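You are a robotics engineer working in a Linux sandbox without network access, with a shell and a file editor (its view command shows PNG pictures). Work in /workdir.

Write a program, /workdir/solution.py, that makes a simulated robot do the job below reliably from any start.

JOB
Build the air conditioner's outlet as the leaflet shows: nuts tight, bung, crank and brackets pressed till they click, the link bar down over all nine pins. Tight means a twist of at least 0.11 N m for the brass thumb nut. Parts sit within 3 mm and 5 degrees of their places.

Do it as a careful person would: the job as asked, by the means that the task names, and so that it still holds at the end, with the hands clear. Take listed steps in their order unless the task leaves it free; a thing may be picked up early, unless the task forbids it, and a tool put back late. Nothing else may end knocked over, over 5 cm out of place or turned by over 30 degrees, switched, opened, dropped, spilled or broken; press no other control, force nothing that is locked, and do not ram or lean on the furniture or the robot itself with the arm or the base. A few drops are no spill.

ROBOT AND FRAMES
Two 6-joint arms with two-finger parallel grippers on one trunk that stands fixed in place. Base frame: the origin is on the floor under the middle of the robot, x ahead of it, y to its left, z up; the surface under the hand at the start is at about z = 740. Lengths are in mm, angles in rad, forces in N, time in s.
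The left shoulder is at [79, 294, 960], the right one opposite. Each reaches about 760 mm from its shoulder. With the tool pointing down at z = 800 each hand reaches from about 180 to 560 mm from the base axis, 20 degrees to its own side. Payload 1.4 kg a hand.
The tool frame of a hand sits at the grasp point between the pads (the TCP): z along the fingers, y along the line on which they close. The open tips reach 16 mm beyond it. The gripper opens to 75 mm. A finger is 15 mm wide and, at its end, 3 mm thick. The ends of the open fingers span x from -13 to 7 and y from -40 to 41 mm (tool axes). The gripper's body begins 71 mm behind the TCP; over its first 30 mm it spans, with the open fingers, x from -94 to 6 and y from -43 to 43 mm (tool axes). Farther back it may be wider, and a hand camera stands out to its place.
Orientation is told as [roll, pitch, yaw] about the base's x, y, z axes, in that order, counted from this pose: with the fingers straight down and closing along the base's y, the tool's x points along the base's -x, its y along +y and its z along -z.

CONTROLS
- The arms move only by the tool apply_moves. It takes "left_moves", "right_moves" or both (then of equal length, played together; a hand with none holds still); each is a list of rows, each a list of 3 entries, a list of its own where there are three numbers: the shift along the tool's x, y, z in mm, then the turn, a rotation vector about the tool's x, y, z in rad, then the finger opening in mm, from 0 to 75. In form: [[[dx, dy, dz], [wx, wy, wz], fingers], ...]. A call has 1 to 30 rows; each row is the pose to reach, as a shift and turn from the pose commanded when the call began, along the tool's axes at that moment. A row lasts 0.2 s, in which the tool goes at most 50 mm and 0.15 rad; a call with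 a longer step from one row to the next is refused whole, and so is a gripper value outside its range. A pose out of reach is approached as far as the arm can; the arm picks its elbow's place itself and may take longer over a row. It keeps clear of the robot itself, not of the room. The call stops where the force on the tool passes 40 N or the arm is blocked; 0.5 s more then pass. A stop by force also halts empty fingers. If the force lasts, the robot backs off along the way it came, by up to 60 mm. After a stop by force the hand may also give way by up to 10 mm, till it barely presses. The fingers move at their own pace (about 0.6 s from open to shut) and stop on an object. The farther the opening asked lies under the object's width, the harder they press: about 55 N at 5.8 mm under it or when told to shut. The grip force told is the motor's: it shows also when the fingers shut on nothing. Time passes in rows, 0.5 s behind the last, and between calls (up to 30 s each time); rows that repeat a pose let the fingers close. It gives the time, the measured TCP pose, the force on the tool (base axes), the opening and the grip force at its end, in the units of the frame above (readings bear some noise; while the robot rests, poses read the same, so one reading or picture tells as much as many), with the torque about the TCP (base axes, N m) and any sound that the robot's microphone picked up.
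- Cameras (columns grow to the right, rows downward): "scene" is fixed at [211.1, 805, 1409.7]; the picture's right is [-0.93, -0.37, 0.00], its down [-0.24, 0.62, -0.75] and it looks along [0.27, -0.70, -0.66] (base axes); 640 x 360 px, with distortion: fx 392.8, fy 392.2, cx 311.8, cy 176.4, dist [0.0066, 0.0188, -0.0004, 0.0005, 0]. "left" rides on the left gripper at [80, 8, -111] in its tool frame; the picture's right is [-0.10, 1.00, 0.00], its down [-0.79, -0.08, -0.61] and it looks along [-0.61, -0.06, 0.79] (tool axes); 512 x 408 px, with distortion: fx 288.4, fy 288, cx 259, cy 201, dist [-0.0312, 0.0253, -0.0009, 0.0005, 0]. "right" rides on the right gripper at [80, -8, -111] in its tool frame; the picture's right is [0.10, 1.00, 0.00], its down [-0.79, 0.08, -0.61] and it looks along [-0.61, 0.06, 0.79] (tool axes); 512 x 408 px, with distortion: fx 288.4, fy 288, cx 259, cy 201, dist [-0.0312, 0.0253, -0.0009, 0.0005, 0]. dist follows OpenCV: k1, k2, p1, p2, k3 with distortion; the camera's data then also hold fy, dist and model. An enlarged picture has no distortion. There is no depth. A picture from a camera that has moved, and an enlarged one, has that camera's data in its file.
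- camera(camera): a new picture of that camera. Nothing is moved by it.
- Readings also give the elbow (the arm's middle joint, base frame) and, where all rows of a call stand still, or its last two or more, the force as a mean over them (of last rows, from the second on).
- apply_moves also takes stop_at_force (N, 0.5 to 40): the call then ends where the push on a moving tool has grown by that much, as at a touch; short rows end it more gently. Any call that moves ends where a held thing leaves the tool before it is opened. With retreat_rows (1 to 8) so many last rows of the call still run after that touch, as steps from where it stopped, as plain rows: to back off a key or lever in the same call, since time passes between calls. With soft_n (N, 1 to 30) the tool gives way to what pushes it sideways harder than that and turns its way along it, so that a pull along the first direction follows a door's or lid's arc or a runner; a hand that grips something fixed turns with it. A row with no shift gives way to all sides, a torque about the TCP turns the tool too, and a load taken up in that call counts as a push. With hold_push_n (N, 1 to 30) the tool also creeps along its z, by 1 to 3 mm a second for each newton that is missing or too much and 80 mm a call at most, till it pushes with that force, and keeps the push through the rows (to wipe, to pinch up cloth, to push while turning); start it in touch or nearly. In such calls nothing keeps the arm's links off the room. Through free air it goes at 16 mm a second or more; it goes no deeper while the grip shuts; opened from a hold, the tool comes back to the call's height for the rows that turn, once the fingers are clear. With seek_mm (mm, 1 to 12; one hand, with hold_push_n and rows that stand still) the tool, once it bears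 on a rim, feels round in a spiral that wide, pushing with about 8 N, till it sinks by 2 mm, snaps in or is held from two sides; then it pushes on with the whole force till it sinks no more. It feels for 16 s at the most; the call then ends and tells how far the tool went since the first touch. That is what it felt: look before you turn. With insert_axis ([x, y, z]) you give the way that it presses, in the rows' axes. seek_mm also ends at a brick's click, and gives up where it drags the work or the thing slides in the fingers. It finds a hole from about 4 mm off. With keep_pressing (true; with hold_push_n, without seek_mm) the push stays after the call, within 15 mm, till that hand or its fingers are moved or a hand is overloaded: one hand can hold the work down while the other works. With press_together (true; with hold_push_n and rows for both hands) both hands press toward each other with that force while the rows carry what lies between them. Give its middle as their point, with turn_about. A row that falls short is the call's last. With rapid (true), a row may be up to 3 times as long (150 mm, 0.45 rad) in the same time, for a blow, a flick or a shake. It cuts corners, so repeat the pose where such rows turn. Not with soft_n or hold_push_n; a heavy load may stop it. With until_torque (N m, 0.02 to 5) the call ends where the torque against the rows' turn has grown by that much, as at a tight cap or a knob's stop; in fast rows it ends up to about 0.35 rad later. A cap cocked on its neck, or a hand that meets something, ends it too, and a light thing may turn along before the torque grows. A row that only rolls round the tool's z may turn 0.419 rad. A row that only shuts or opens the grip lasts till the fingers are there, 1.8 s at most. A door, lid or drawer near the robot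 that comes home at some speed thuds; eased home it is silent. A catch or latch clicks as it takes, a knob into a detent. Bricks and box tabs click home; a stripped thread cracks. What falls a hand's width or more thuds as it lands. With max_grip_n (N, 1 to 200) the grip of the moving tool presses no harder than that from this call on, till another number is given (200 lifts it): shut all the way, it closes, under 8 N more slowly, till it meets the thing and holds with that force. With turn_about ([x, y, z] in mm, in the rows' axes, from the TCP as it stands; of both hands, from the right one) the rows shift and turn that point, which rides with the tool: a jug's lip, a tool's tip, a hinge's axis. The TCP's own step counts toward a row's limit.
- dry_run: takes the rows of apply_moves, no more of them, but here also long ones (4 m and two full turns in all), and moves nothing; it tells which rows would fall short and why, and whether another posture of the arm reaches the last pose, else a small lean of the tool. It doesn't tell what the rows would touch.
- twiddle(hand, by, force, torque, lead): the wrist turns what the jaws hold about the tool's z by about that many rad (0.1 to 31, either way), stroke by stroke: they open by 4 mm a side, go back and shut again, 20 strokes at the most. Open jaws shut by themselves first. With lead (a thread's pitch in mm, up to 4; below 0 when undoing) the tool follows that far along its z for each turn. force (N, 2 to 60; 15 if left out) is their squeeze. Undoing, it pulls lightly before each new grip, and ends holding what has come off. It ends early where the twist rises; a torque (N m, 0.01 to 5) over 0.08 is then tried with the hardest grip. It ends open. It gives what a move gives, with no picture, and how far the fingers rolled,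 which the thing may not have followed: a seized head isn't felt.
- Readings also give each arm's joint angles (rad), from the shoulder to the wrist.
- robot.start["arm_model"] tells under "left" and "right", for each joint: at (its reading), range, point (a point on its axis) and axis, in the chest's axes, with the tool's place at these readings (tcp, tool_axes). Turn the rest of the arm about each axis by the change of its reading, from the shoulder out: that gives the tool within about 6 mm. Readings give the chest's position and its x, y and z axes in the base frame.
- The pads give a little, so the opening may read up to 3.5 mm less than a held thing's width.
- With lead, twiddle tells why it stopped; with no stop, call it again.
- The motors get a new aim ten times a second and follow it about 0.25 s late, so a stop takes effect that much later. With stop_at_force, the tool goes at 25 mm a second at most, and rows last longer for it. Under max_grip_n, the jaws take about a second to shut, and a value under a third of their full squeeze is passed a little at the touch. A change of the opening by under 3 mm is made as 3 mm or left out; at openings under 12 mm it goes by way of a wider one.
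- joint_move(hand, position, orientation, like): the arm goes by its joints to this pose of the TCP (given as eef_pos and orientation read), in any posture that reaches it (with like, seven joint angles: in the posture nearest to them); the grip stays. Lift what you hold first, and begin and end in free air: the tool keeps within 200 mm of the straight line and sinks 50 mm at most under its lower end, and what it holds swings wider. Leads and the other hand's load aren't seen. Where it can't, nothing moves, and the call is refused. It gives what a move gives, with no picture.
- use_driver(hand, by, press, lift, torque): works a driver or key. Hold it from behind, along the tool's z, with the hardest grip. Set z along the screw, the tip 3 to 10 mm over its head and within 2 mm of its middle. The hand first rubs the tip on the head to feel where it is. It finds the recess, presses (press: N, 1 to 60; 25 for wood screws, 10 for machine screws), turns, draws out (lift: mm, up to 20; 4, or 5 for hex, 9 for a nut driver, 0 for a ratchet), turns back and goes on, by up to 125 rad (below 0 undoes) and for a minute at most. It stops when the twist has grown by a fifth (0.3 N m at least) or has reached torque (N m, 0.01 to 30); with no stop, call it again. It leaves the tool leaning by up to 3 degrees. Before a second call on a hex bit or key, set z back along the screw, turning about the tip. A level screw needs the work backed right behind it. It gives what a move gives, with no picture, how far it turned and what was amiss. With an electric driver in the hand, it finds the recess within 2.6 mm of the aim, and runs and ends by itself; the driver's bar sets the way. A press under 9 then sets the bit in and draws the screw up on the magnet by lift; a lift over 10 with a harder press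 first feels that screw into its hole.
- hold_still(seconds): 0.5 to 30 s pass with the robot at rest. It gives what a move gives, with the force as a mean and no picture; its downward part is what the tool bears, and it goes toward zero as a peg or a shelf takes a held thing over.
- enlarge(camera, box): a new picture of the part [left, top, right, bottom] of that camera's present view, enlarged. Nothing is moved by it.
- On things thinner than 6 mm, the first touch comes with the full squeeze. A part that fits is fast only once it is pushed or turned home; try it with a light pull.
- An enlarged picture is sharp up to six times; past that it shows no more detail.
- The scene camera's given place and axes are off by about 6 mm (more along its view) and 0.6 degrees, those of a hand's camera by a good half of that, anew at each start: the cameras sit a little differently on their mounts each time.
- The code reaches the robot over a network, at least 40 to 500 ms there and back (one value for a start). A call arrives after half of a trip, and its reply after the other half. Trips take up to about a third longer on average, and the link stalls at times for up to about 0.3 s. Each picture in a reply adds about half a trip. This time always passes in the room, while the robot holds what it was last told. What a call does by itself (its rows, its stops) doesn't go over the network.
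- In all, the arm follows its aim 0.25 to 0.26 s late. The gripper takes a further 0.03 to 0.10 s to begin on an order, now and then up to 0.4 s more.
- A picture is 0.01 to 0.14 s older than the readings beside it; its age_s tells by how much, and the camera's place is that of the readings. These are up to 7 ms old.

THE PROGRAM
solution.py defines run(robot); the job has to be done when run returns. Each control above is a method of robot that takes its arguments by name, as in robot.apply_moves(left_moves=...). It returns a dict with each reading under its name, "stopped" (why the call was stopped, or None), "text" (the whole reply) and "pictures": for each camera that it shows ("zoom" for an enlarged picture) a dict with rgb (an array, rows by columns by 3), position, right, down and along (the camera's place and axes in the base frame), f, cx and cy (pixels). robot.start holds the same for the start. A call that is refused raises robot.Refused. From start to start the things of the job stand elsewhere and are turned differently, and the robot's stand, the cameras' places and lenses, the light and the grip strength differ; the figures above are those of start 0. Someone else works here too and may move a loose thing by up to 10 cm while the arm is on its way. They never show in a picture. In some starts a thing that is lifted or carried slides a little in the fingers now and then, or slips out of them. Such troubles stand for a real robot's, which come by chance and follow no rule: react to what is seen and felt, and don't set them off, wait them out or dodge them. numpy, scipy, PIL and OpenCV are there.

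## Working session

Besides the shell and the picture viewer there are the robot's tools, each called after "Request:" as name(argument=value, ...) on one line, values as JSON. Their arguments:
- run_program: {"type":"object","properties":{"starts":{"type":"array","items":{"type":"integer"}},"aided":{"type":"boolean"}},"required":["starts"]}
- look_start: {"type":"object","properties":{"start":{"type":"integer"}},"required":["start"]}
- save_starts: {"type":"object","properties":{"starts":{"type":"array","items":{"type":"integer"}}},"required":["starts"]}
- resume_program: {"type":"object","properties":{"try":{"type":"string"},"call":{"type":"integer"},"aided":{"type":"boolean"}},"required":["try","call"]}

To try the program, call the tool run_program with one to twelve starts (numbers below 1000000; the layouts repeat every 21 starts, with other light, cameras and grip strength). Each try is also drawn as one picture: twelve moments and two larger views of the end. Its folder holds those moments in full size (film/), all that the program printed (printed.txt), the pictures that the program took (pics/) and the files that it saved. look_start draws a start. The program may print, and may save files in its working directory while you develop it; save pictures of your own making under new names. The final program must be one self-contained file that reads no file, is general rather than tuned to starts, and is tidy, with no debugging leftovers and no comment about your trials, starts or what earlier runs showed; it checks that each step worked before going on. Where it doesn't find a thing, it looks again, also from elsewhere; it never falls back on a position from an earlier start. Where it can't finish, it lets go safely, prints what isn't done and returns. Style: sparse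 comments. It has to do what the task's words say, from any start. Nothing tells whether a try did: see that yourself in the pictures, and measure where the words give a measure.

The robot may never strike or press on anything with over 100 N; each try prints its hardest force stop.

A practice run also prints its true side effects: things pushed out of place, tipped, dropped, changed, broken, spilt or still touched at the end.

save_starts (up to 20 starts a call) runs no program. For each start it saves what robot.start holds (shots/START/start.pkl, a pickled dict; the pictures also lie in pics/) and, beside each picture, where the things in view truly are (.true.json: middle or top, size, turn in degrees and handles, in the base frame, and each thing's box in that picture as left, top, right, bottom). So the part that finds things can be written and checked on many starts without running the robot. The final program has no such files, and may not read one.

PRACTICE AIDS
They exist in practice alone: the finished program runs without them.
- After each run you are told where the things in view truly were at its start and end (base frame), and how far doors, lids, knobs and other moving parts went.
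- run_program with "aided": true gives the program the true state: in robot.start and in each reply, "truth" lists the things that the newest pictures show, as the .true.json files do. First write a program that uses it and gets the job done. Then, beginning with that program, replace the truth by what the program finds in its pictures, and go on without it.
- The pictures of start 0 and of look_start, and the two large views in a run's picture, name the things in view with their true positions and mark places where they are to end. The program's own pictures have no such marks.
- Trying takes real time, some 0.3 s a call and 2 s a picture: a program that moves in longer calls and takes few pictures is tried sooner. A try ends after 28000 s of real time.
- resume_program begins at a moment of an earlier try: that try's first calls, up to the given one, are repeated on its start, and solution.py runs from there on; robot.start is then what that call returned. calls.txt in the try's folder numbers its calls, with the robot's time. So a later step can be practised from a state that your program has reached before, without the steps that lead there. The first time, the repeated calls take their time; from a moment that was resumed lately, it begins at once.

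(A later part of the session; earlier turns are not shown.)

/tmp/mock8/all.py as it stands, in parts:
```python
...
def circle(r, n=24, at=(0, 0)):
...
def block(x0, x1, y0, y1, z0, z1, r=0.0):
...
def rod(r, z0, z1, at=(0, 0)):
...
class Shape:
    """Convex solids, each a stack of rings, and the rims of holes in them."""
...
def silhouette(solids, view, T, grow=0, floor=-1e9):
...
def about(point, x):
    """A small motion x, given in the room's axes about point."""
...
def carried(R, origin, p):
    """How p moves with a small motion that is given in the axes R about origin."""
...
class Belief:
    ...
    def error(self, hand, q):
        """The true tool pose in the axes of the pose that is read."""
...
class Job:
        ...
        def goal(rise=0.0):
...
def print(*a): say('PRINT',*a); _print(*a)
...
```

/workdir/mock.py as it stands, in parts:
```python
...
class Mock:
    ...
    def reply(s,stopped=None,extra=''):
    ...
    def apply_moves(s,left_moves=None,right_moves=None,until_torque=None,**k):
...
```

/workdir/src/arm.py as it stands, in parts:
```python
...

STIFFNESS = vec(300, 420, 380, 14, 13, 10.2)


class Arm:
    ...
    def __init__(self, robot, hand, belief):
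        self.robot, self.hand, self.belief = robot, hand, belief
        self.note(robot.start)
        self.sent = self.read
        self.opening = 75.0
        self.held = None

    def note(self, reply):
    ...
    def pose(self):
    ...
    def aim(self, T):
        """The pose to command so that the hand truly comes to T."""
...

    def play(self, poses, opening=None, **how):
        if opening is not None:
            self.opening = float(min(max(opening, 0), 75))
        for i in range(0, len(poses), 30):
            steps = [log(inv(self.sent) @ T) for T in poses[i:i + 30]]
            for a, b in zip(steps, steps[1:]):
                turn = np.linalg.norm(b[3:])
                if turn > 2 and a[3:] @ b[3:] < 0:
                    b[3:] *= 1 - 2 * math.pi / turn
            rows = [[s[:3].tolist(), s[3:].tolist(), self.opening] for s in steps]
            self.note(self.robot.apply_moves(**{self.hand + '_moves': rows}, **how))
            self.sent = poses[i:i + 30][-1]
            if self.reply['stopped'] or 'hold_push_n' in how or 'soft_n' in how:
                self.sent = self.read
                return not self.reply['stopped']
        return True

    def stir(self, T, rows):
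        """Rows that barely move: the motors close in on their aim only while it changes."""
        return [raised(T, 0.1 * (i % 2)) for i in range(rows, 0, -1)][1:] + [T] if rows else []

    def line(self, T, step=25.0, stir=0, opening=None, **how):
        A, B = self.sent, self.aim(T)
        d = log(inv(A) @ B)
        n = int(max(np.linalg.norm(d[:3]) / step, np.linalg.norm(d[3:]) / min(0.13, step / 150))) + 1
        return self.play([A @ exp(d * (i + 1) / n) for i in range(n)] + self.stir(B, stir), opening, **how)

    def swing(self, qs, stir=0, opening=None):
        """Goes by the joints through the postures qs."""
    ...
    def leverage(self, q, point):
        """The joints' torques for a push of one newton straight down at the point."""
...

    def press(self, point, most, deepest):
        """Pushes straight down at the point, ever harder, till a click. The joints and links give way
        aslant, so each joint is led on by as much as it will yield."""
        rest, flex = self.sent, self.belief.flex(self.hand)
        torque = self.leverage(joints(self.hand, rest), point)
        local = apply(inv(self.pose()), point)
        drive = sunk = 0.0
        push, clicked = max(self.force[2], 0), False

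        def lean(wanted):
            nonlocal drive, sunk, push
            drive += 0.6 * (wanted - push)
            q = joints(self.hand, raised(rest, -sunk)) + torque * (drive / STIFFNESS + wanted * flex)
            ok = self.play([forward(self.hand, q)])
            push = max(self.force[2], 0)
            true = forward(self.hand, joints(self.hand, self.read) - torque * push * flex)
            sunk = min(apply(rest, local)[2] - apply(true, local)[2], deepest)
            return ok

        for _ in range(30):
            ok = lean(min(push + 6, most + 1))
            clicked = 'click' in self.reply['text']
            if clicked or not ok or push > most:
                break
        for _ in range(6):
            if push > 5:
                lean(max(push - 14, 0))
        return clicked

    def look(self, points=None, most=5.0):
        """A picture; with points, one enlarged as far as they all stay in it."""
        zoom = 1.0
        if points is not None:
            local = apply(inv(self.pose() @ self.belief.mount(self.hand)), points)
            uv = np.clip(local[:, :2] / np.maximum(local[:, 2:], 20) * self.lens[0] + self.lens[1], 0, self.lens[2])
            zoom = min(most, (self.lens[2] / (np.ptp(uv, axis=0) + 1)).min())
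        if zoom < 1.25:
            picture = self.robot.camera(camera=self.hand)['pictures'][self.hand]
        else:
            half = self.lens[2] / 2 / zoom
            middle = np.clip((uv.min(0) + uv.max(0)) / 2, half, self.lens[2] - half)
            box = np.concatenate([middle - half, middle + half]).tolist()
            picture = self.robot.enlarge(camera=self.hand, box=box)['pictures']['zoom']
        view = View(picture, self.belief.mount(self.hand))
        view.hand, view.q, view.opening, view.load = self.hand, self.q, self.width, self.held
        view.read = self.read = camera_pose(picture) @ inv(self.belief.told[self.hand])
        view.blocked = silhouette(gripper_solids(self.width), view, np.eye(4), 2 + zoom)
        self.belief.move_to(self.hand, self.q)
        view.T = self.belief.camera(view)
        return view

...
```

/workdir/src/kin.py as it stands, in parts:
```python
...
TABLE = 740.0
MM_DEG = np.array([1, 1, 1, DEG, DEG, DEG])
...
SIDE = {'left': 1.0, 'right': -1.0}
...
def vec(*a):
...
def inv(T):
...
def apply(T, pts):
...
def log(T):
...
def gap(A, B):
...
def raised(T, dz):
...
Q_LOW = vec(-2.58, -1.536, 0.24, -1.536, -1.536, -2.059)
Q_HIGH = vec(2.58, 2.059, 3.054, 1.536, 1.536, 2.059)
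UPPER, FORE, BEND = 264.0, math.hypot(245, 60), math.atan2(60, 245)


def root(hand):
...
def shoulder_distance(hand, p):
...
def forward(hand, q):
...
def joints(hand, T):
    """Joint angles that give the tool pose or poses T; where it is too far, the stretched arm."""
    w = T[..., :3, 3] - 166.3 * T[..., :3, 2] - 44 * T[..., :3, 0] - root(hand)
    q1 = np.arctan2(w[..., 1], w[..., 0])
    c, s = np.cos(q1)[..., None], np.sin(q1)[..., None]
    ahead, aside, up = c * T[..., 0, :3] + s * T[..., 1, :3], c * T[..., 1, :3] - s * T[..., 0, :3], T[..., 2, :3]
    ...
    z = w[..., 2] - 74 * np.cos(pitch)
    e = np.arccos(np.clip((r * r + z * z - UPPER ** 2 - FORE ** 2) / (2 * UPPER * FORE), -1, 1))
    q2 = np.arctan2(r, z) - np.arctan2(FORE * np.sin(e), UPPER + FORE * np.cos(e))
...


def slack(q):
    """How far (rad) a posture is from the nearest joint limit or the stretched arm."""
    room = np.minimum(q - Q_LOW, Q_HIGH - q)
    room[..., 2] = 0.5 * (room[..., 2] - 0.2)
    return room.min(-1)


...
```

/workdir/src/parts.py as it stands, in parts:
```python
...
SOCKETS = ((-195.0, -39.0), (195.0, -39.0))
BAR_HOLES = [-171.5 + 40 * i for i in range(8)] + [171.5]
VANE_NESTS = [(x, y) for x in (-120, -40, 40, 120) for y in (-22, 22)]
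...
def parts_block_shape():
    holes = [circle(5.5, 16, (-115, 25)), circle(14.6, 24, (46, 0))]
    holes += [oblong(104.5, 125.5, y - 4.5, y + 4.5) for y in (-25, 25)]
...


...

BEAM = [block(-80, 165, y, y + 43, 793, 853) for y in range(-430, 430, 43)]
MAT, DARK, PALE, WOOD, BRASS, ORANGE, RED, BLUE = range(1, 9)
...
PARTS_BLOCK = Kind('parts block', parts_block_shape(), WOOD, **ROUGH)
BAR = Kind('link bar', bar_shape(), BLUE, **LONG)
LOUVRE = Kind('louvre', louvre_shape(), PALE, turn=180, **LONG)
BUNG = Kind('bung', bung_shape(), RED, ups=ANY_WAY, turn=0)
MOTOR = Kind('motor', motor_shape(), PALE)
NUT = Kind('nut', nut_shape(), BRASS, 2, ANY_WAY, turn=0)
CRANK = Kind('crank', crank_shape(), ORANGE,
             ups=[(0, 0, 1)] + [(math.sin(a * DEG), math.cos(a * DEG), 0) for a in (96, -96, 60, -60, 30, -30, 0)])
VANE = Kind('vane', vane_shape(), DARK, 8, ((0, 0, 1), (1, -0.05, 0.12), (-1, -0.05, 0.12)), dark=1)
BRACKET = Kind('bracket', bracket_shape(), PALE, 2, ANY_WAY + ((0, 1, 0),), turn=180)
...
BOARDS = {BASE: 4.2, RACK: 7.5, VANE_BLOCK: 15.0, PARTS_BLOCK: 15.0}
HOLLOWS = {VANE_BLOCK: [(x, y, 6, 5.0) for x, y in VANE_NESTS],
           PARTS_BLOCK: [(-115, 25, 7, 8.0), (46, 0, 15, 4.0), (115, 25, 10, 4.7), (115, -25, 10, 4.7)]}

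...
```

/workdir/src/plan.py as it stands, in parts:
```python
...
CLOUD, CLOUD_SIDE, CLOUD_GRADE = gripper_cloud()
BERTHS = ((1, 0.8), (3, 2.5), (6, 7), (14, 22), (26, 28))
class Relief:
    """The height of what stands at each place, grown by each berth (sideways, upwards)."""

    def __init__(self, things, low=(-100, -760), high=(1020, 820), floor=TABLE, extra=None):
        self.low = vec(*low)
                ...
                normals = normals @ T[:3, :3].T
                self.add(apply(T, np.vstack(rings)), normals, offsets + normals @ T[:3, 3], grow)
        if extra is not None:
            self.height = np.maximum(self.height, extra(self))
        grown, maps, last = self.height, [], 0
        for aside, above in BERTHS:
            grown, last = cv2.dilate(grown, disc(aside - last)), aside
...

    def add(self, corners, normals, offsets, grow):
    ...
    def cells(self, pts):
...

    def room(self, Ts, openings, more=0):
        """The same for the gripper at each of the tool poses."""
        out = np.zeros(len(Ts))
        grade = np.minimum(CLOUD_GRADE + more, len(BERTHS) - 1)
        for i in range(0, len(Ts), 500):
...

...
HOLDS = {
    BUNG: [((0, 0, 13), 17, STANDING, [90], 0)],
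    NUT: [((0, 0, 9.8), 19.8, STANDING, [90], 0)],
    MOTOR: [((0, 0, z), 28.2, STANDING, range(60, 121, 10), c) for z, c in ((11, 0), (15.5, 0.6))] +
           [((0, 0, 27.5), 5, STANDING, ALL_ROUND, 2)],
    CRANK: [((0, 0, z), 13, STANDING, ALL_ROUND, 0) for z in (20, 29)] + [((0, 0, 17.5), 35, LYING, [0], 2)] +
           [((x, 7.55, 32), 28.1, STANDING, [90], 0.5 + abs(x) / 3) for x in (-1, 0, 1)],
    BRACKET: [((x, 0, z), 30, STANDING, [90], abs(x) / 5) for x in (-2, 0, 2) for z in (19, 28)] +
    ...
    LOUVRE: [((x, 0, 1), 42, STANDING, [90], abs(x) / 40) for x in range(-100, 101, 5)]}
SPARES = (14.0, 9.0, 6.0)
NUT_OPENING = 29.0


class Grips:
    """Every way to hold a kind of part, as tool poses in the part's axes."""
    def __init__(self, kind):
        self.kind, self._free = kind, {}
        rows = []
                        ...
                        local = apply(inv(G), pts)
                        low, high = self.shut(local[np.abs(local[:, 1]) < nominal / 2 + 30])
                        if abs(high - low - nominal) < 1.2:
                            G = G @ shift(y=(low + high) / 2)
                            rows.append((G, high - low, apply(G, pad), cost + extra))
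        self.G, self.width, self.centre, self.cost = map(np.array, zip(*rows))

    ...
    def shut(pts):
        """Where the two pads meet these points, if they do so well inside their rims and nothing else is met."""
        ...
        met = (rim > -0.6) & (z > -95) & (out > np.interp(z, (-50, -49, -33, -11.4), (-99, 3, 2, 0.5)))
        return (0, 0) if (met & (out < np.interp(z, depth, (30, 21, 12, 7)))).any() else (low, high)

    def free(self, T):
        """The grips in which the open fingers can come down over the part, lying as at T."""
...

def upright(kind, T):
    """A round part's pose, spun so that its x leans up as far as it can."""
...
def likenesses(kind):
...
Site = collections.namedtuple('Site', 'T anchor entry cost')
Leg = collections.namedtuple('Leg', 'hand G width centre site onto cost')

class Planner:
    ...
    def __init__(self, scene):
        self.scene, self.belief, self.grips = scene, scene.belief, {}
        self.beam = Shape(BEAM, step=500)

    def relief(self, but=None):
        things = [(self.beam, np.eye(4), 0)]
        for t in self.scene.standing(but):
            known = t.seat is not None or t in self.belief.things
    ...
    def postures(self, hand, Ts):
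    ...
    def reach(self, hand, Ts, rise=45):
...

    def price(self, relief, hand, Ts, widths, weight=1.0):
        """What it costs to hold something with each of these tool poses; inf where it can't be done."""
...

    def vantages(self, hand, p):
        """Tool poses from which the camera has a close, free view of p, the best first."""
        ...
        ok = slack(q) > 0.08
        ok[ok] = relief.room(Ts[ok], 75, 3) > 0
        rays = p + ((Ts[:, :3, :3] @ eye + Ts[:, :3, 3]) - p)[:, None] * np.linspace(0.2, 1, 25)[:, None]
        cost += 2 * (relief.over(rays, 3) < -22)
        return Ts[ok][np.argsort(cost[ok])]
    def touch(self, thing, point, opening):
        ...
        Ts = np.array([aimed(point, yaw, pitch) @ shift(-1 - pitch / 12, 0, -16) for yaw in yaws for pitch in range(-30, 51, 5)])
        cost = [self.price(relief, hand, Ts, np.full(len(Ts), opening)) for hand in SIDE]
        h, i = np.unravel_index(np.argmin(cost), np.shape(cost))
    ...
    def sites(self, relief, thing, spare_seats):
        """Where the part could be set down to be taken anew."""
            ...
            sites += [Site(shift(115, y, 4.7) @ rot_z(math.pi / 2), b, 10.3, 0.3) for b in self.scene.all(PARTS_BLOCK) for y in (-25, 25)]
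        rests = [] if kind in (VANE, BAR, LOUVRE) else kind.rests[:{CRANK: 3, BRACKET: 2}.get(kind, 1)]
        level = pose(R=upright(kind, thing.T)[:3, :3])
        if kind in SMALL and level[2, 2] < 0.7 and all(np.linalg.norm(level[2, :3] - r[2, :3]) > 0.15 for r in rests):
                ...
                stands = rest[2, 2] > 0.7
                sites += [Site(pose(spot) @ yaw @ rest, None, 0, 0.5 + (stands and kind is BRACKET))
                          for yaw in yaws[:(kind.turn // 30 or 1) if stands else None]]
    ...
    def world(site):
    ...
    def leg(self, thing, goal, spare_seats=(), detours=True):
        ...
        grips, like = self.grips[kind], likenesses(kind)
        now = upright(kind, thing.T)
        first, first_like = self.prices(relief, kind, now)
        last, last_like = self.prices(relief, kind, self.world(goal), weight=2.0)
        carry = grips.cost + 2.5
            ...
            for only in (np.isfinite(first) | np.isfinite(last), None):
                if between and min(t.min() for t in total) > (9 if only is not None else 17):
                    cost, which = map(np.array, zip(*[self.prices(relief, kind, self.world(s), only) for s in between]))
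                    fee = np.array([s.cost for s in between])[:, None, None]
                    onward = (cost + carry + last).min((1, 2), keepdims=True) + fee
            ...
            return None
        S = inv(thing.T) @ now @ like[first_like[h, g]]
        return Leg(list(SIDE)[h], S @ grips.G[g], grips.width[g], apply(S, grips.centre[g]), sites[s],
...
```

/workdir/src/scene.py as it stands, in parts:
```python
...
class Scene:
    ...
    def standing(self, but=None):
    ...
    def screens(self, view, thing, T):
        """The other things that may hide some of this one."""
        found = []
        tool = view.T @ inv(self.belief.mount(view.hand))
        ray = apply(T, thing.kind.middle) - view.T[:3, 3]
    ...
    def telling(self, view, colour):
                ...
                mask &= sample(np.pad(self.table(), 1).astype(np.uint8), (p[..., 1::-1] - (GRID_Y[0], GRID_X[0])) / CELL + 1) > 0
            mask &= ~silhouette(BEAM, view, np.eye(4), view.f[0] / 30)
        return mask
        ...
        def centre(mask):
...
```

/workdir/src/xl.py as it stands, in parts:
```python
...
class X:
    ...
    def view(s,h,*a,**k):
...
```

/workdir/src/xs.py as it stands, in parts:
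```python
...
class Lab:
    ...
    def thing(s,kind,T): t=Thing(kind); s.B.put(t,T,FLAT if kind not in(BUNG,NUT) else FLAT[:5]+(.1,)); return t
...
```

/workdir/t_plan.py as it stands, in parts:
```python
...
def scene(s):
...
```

```bash
cd /workdir && python - <<'P'
import re
def sub(f,a,b,n=1):
    s=open(f).read(); assert s.count(a)>=1,(f,a); open(f,'w').write(s.replace(a,b) if n==0 else s.replace(a,b,n))
# kin
sub('src/kin.py','(2 * UPPER * FORE), -1, 1))','(2 * UPPER * FORE), -1, math.cos(LEAST_BEND)))')
sub('src/kin.py',"math.atan2(60, 245)\n","math.atan2(60, 245)\nLEAST_BEND = 0.2\n")
sub('src/kin.py',"0.5 * (room[..., 2] - 0.2)","0.5 * (room[..., 2] - LEAST_BEND)")
sub('src/kin.py',"where it is too far, the stretched arm.","where it is too far, the nearly stretched arm.")
# arm
s=open('src/arm.py').read()
s=s.replace("STIFFNESS = vec(300, 420, 380, 14, 13, 10.2)\n","STIFFNESS = vec(300, 420, 380, 14, 13, 10.2)\nSCATTER = np.diag((vec(0.6, 0.6, 0.9, 0.25, 0.25, 0.25) * MM_DEG) ** 2)\n")
s=s.replace("        self.sent = self.read\n        self.opening = 75.0","        self.sent, self.doubt = self.read, 2 * SCATTER\n        self.opening = 75.0")
a=s.index("    def play("); b=s.index("    def stir(")
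s=s[:a]+'''    def play(self, poses, opening=None, **how):
        """Commands these poses, a row each; says whether the hand got through them."""
        if opening is not None:
            self.opening = float(min(max(opening, 0), 75))
        for chunk in (poses[i:i + 30] for i in range(0, len(poses), 30)):
            steps = [log(inv(self.sent) @ T) for T in chunk]
            for a, b in zip(steps, steps[1:]):
                turn = np.linalg.norm(b[3:])
                if turn > 2 and a[3:] @ b[3:] < 0:
                    b[3:] *= 1 - 2 * math.pi / turn
            rows = [[s[:3].tolist(), s[3:].tolist(), self.opening] for s in steps]
            self.note(self.robot.apply_moves(**{self.hand + '_moves': rows}, **how))
            if self.reply['stopped'] or 'out of reach' in self.reply['text']:
                self.sent, self.doubt = self.read, 4 * SCATTER
                return not self.reply['stopped'] and gap(self.read, chunk[-1])[0] < 3
            J = carried(np.eye(3), self.sent[:3, 3], chunk[-1][:3, 3])
            self.sent, self.doubt = chunk[-1], J @ self.doubt @ J.T + 0.02 * SCATTER
        return True

    def trim(self):
        """Rows count from the last command, which isn't told; a hand at rest in free air shows it."""
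        miss = np.concatenate([(self.read - self.sent)[:3, 3], log(self.read @ inv(self.sent))[3:]])
        gain = self.doubt @ np.linalg.inv(self.doubt + SCATTER)
        self.sent = about(self.sent[:3, 3], gain @ miss) @ self.sent
        self.doubt = self.doubt - gain @ self.doubt

'''+s[b:]
a=s.index("    def press("); b=s.index("    def look(")
s=s[:a]+'''    def press(self, point, most, travel):
        """Pushes straight down at the point, ever harder, till a snap is heard. Joints and links give
        way aslant, so each joint is led on by as much as it will yield."""
        rest, flex = self.sent, self.belief.flex(self.hand)
        torque = self.leverage(joints(self.hand, rest), point)
        local = apply(inv(self.pose()), point)
        drive, sunk, push, clicked = 0.0, 0.0, max(self.force[2], 0), False

        def lean(wanted):
            nonlocal drive, push, clicked
            drive += 0.6 * (wanted - push)
            ok = self.slide([joints(self.hand, raised(rest, -sunk)) + torque * (drive / STIFFNESS + wanted * flex)])
            push, clicked = max(self.force[2], 0), clicked or 'snap' in self.reply['text']
            return ok

        for _ in range(30):
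            if not lean(push + 6) or clicked or push > most:
                break
            true = forward(self.hand, joints(self.hand, self.read) - torque * push * flex)
            sunk = np.clip(apply(rest, local)[2] - apply(true, local)[2], 0, travel)
        if not self.reply['stopped']:
            for _ in range(6):
                if push > 3.5:
                    lean(max(push - 15, 0) * 0.8)
        return clicked

'''+s[b:]
s=s.replace("self.slide([joints","self.swing([joints")
open('src/arm.py','w').write(s)

# plan
s=open('src/plan.py').read()
s=s.replace('''    def __init__(self, things, low=(-100, -760), high=(1020, 820), floor=TABLE, extra=None):''','''    def __init__(self, things, low=(-100, -760), high=(1020, 820), floor=TABLE, extra=None):''')
s=s.replace('''                self.add(apply(T, np.vstack(rings)), normals, offsets + normals @ T[:3, 3], grow)
''','''                self.add(apply(T, np.vstack(rings)), normals, offsets + normals @ T[:3, 3], grow)
            if shape is PARTS_BLOCK.shape:
                i, j = self.cells(apply(T, (*MOTOR_HOLE, 0)))
                cv2.circle(self.height, (int(j), int(i)), 14, TABLE + 4, -1)
''')
s=s.replace('''    def room(self, Ts, openings, more=0):''','''    def room(self, Ts, openings, more=0, least=0):''')
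s=s.replace("grade = np.minimum(CLOUD_GRADE + more, len(BERTHS) - 1)","grade = np.clip(CLOUD_GRADE + more, least, len(BERTHS) - 1)")
s=s.replace("for z in (20, 29)] + [((0, 0, 17.5), 35","for z in (13, 17, 21, 29)] + [((0, 0, 17.5), 35")
s=s.replace("STANDING, [90], 0.5 + abs(x) / 3) for x in (-1, 0, 1)]","STANDING, [90], 1.2 + abs(x) / 3) for x in (-1, 0, 1)]")
s=s.replace("SPARES = (14.0, 9.0, 6.0)","SPARES = (14.0, 9.0, 6.0, 4.5)")
s=s.replace("""                            rows.append((G, high - low, apply(G, pad), cost + extra))
        self.G, self.width, self.centre, self.cost = map(np.array, zip(*rows))""","""                            span = 2 * np.abs(local[:, 1] - (low + high) / 2).max()
                            rows.append((G, high - low, span, apply(G, pad), cost + extra))
        self.G, self.width, self.span, self.centre, self.cost = map(np.array, zip(*rows))""")
s=s.replace("low, high = self.shut(local[np.abs(local[:, 1]) < nominal / 2 + 30])","low, high = self.shut(local[np.abs(local[:, 1]) < nominal / 2 + 25])")
s=s.replace("return (0, 0) if (met & (out < np.interp(z, depth, (30, 21, 12, 7)))).any() else (low, high)","return (0, 0) if met.any() else (low, high)")
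a=s.index("    def free(self, T)"); b=s.index("def upright")
s=s[:a]+'''    def clear(self, T):
        """For each grip, the width that the fingers must open past to come down over the part at T; inf if none will do."""
        key = tuple(np.round(T[2, :3], 2))
        if key not in self._clear:
            R = pose(R=T[:3, :3])
            Ts, clear = R @ self.G, np.full(len(self.G), np.inf)
            own = Relief([(self.kind.shape, R, 0)], (-240, -240), (240, 240), -1000)
            for widths in (self.width, self.span):
                k = np.flatnonzero((Ts[:, 2, 2] < -0.3) & (np.abs(Ts[:, 2, 1]) < 0.3) & (clear == np.inf) & (widths < 62))
                k = k[own.room(Ts[k], widths[k] + SPARES[2]) > 0]
                clear[k] = widths[k]
            self._clear[key] = clear
        return self._clear[key]


'''+s[b:]
s=s.replace("self.kind, self._free = kind, {}","self.kind, self._clear = kind, {}")
s=s.replace("Leg = collections.namedtuple('Leg', 'hand G width centre site onto cost')","Leg = collections.namedtuple('Leg', 'hand G width centre site onto cost first_clear last_clear')")
s=s.replace('''        self.beam = Shape(BEAM, step=500)

    def relief(self, but=None):
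        things = [(self.beam, np.eye(4), 0)]
        for t in self.scene.standing(but):''','''        feet = Shape([rod(64, 800, 1400, root(hand)[:2]) for hand in SIDE], step=500)
        self.body = Relief([(BEAM, np.eye(4), 0), (feet, np.eye(4), 0)], high=(200, 820), floor=0)

    def relief(self, but=None):
        things = [(BEAM, np.eye(4), 0)]
        for t in sorted(self.scene.standing(but), key=lambda t: t.kind not in BOARDS):''')
a=s.index("    def price(self"); b=s.index("    def vantages")
s=s[:a]+'''    def allowed(self, hand, Ts, openings):
        """Whether the robot, which goes by its own readings, takes these poses to be clear of its body."""
        ok = Ts[:, 0, 3] > 340
        k = np.flatnonzero(~ok)
        if len(k):
            read = np.array([forward(hand, q) for q in self.postures(hand, Ts[k])])
            ok[k] = self.body.room(read, np.broadcast_to(openings, len(Ts))[k], least=2) > 0
        return ok

    def price(self, relief, hand, Ts, widths, clears, weight=1.0):
        """What it costs to hold something with each of these tool poses; inf where it can't be done."""
        ease = self.reach(hand, Ts)
        cost = weight * (np.arccos(np.clip(-Ts[:, 2, 2], -1, 1)) / 0.75) ** 2 + 8 * np.maximum(0.16 - ease, 0)
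        cost[ease < 0.045] = np.inf
        for openings, more, fine in ((clears + SPARES[3], 0, np.inf), (widths, 0, np.inf), (clears + SPARES[2], 0, 1.0),
                                     (clears + SPARES[0], 0, 0.5), (clears + SPARES[1], 1, 0.7)):
            k = np.flatnonzero(cost < np.inf)
            cost[k[relief.room(Ts[k], openings[k], more) < 0]] += fine
        k = np.flatnonzero(cost < np.inf)
        cost[k[~self.allowed(hand, Ts[k], clears[k] + SPARES[0])]] = np.inf
        return cost

    def prices(self, relief, kind, T, only=None, weight=1.0):
        """For each hand and grip, the price with the part at T and which likeness of it has that."""
        grips, like = self.grips[kind], np.array(likenesses(kind))
        cost = np.full((len(SIDE), len(grips.G), len(like)), np.inf)
        clears = np.array([grips.clear(T @ S) for S in like]).T
        for h, hand in enumerate(SIDE):
            g, s = np.nonzero((clears < np.inf) & (True if only is None else only[h][:, None]))
            if len(g) and shoulder_distance(hand, T[:3, 3]) < 800:
                cost[h, g, s] = self.price(relief, hand, T @ like[s] @ grips.G[g], grips.width[g], clears[g, s], weight)
        return cost.min(2), cost.argmin(2)

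    def opening(self, thing, T, clear):
        """How wide the fingers may open around the part with the tool at T."""
        relief = self.relief(thing)
        return min(clear + next((s for s in SPARES if relief.room(T[None], clear + s)[0] > 0), SPARES[-1]), 75)

    def way(self, arm, goal, opening):
        """Postures that lead up, across and down to the goal."""
        relief, hand, widest = self.relief(), arm.hand, max(opening, arm.width)

        def room(Ts):
            over = relief.room(Ts, widest, 4)
            if arm.held:
                load = apply(arm.held.T, arm.held.kind.shape.points[::5])
                over = np.minimum(over, relief.over(load @ Ts[:, :3, :3].transpose(0, 2, 1) + Ts[:, None, :3, 3], 4))
            return over

        def within(q):
            return np.clip(q, Q_LOW + 0.035, Q_HIGH - 0.035)

        ends = np.array([arm.pose(), goal])
        up, down = ([within(joints(hand, arm.aim(raised(T, rise)))) for rise in np.linspace(0, need, math.ceil(need / 25) + 1)]
                    for T, need in zip(ends, np.clip(-room(ends), 0, 150)))
        best = None
        for back, out in ((0, 0), (0.1, 0), (0, 0.25), (0.2, 0), (0.1, 0.45), (0.35, 0), (0.3, 0.45), (0.5, 0)):
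            across = within(np.linspace(up[-1], down[-1], 24) - vec(0, back, out, -out / 2, 0, 0))
            read = np.array([forward(hand, q) for q in across])
            true = read @ np.array([self.belief.error(hand, q) for q in across])
            worst = min(room(true).min() + 8, self.body.room(read, widest, least=2).min())
            if slack(across).min() > -0.01 and (best is None or worst > best[0]):
                best = worst, list(across[[0, -1]]) * bool(back + out)
                if worst > 0:
                    break
        return up[1:] + (best[1] if best else []) + down[::-1]

'''+s[b:]
s=s.replace("        ok[ok] = relief.room(Ts[ok], 75, 3) > 0\n","        ok[ok] = relief.room(Ts[ok], 75, 3) > 0\n        ok[ok] = self.allowed(hand, Ts[ok], 85)\n")
s=s.replace("self.price(relief, hand, Ts, np.full(len(Ts), opening)) for hand","self.price(relief, hand, Ts, *np.full((2, len(Ts)), opening)) for hand")
s=s.replace('''        rests = [] if kind in (VANE, BAR, LOUVRE) else kind.rests[:{CRANK: 3, BRACKET: 2}.get(kind, 1)]
''','''        rests = kind.rests[{CRANK: slice(1, 3), BRACKET: slice(1, 2), MOTOR: slice(1), BUNG: slice(2), NUT: slice(2)}.get(kind, slice(0))]
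''')
s=s.replace("Site(pose(spot) @ yaw @ rest, None, 0, 0.5 + (stands and kind is BRACKET))","Site(pose(spot) @ yaw @ rest, None, 0, 0.5 if stands or kind.turn else 3)")
s=s.replace("fee = np.array([s.cost for s in between])[:, None, None]","fee = np.array([s.cost + sum(gap(self.world(s), T)[0] for T in (now, end)) / 700 for s in between])[:, None, None]")
s=s.replace("        now = upright(kind, thing.T)\n","        now, end = upright(kind, thing.T), self.world(goal)\n")
s=s.replace("self.prices(relief, kind, self.world(goal), weight=2.0)","self.prices(relief, kind, raised(end, LEFT_AT[kind]), weight=2.0)")
s=s.replace("> (9 if only is not None else 17)","> (9 if only is not None else 18)")
a=s.index("        S = inv(thing.T) @ now @ like")
s=s[:a]+'''        S, onto = inv(thing.T) @ now @ like[first_like[h, g]], like[there[s][h, g]]
        return Leg(list(SIDE)[h], S @ grips.G[g], grips.width[g], apply(S, grips.centre[g]), sites[s], onto @ inv(S),
                   total[s][h, g], grips.clear(thing.T @ S)[g], grips.clear(self.world(sites[s]) @ onto)[g])
'''
s=s.replace("NUT_OPENING = 29.0\n","NUT_OPENING = 29.0\n# How far over its seat a part may be when the fingers open.\nLEFT_AT = {BUNG: 0.0, MOTOR: 1.5, NUT: 5.0, CRANK: 0.0, VANE: 1.0, BAR: 1.0, BRACKET: 0.0, LOUVRE: 1.0}\n")
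open('src/plan.py','w').write(s)

sub('src/parts.py',"BEAM = [block(-80, 165, y, y + 43, 793, 853) for y in range(-430, 430, 43)]","BEAM = Shape([block(-80, 165, y, y + 43, 793, 853) for y in range(-430, 430, 43)], step=500)")
sub('src/parts.py',"BAR_HOLES =","MOTOR_HOLE = (46.0, 0.0)\nBAR_HOLES =")
sub('src/parts.py',"circle(14.6, 24, (46, 0))","circle(14.6, 24, MOTOR_HOLE)")
sub('src/parts.py',"(46, 0, 15, 4.0)","(*MOTOR_HOLE, 15, 4.0)")
sub('src/scene.py',"silhouette(BEAM, view","silhouette(BEAM.solids, view")
sub('src/scene.py',"        found = []\n        tool = view.T","        found = [(BEAM, np.eye(4))] * bool(min(view.T[0, 3], T[0, 3]) < 200)\n        tool = view.T")
P
python - <<'P'
exec(''.join(open(f'/workdir/src/{f}.py').read() for f in 'kin see parts belief arm scene plan'.split()))
print({k.name:len(Grips(k).G) for k in HOLDS})
P
```

```text
{'bung': 120, 'nut': 120, 'motor': 2892, 'crank': 6576, 'bracket': 2980, 'vane': 1066, 'link bar': 492, 'louvre': 2055}
```

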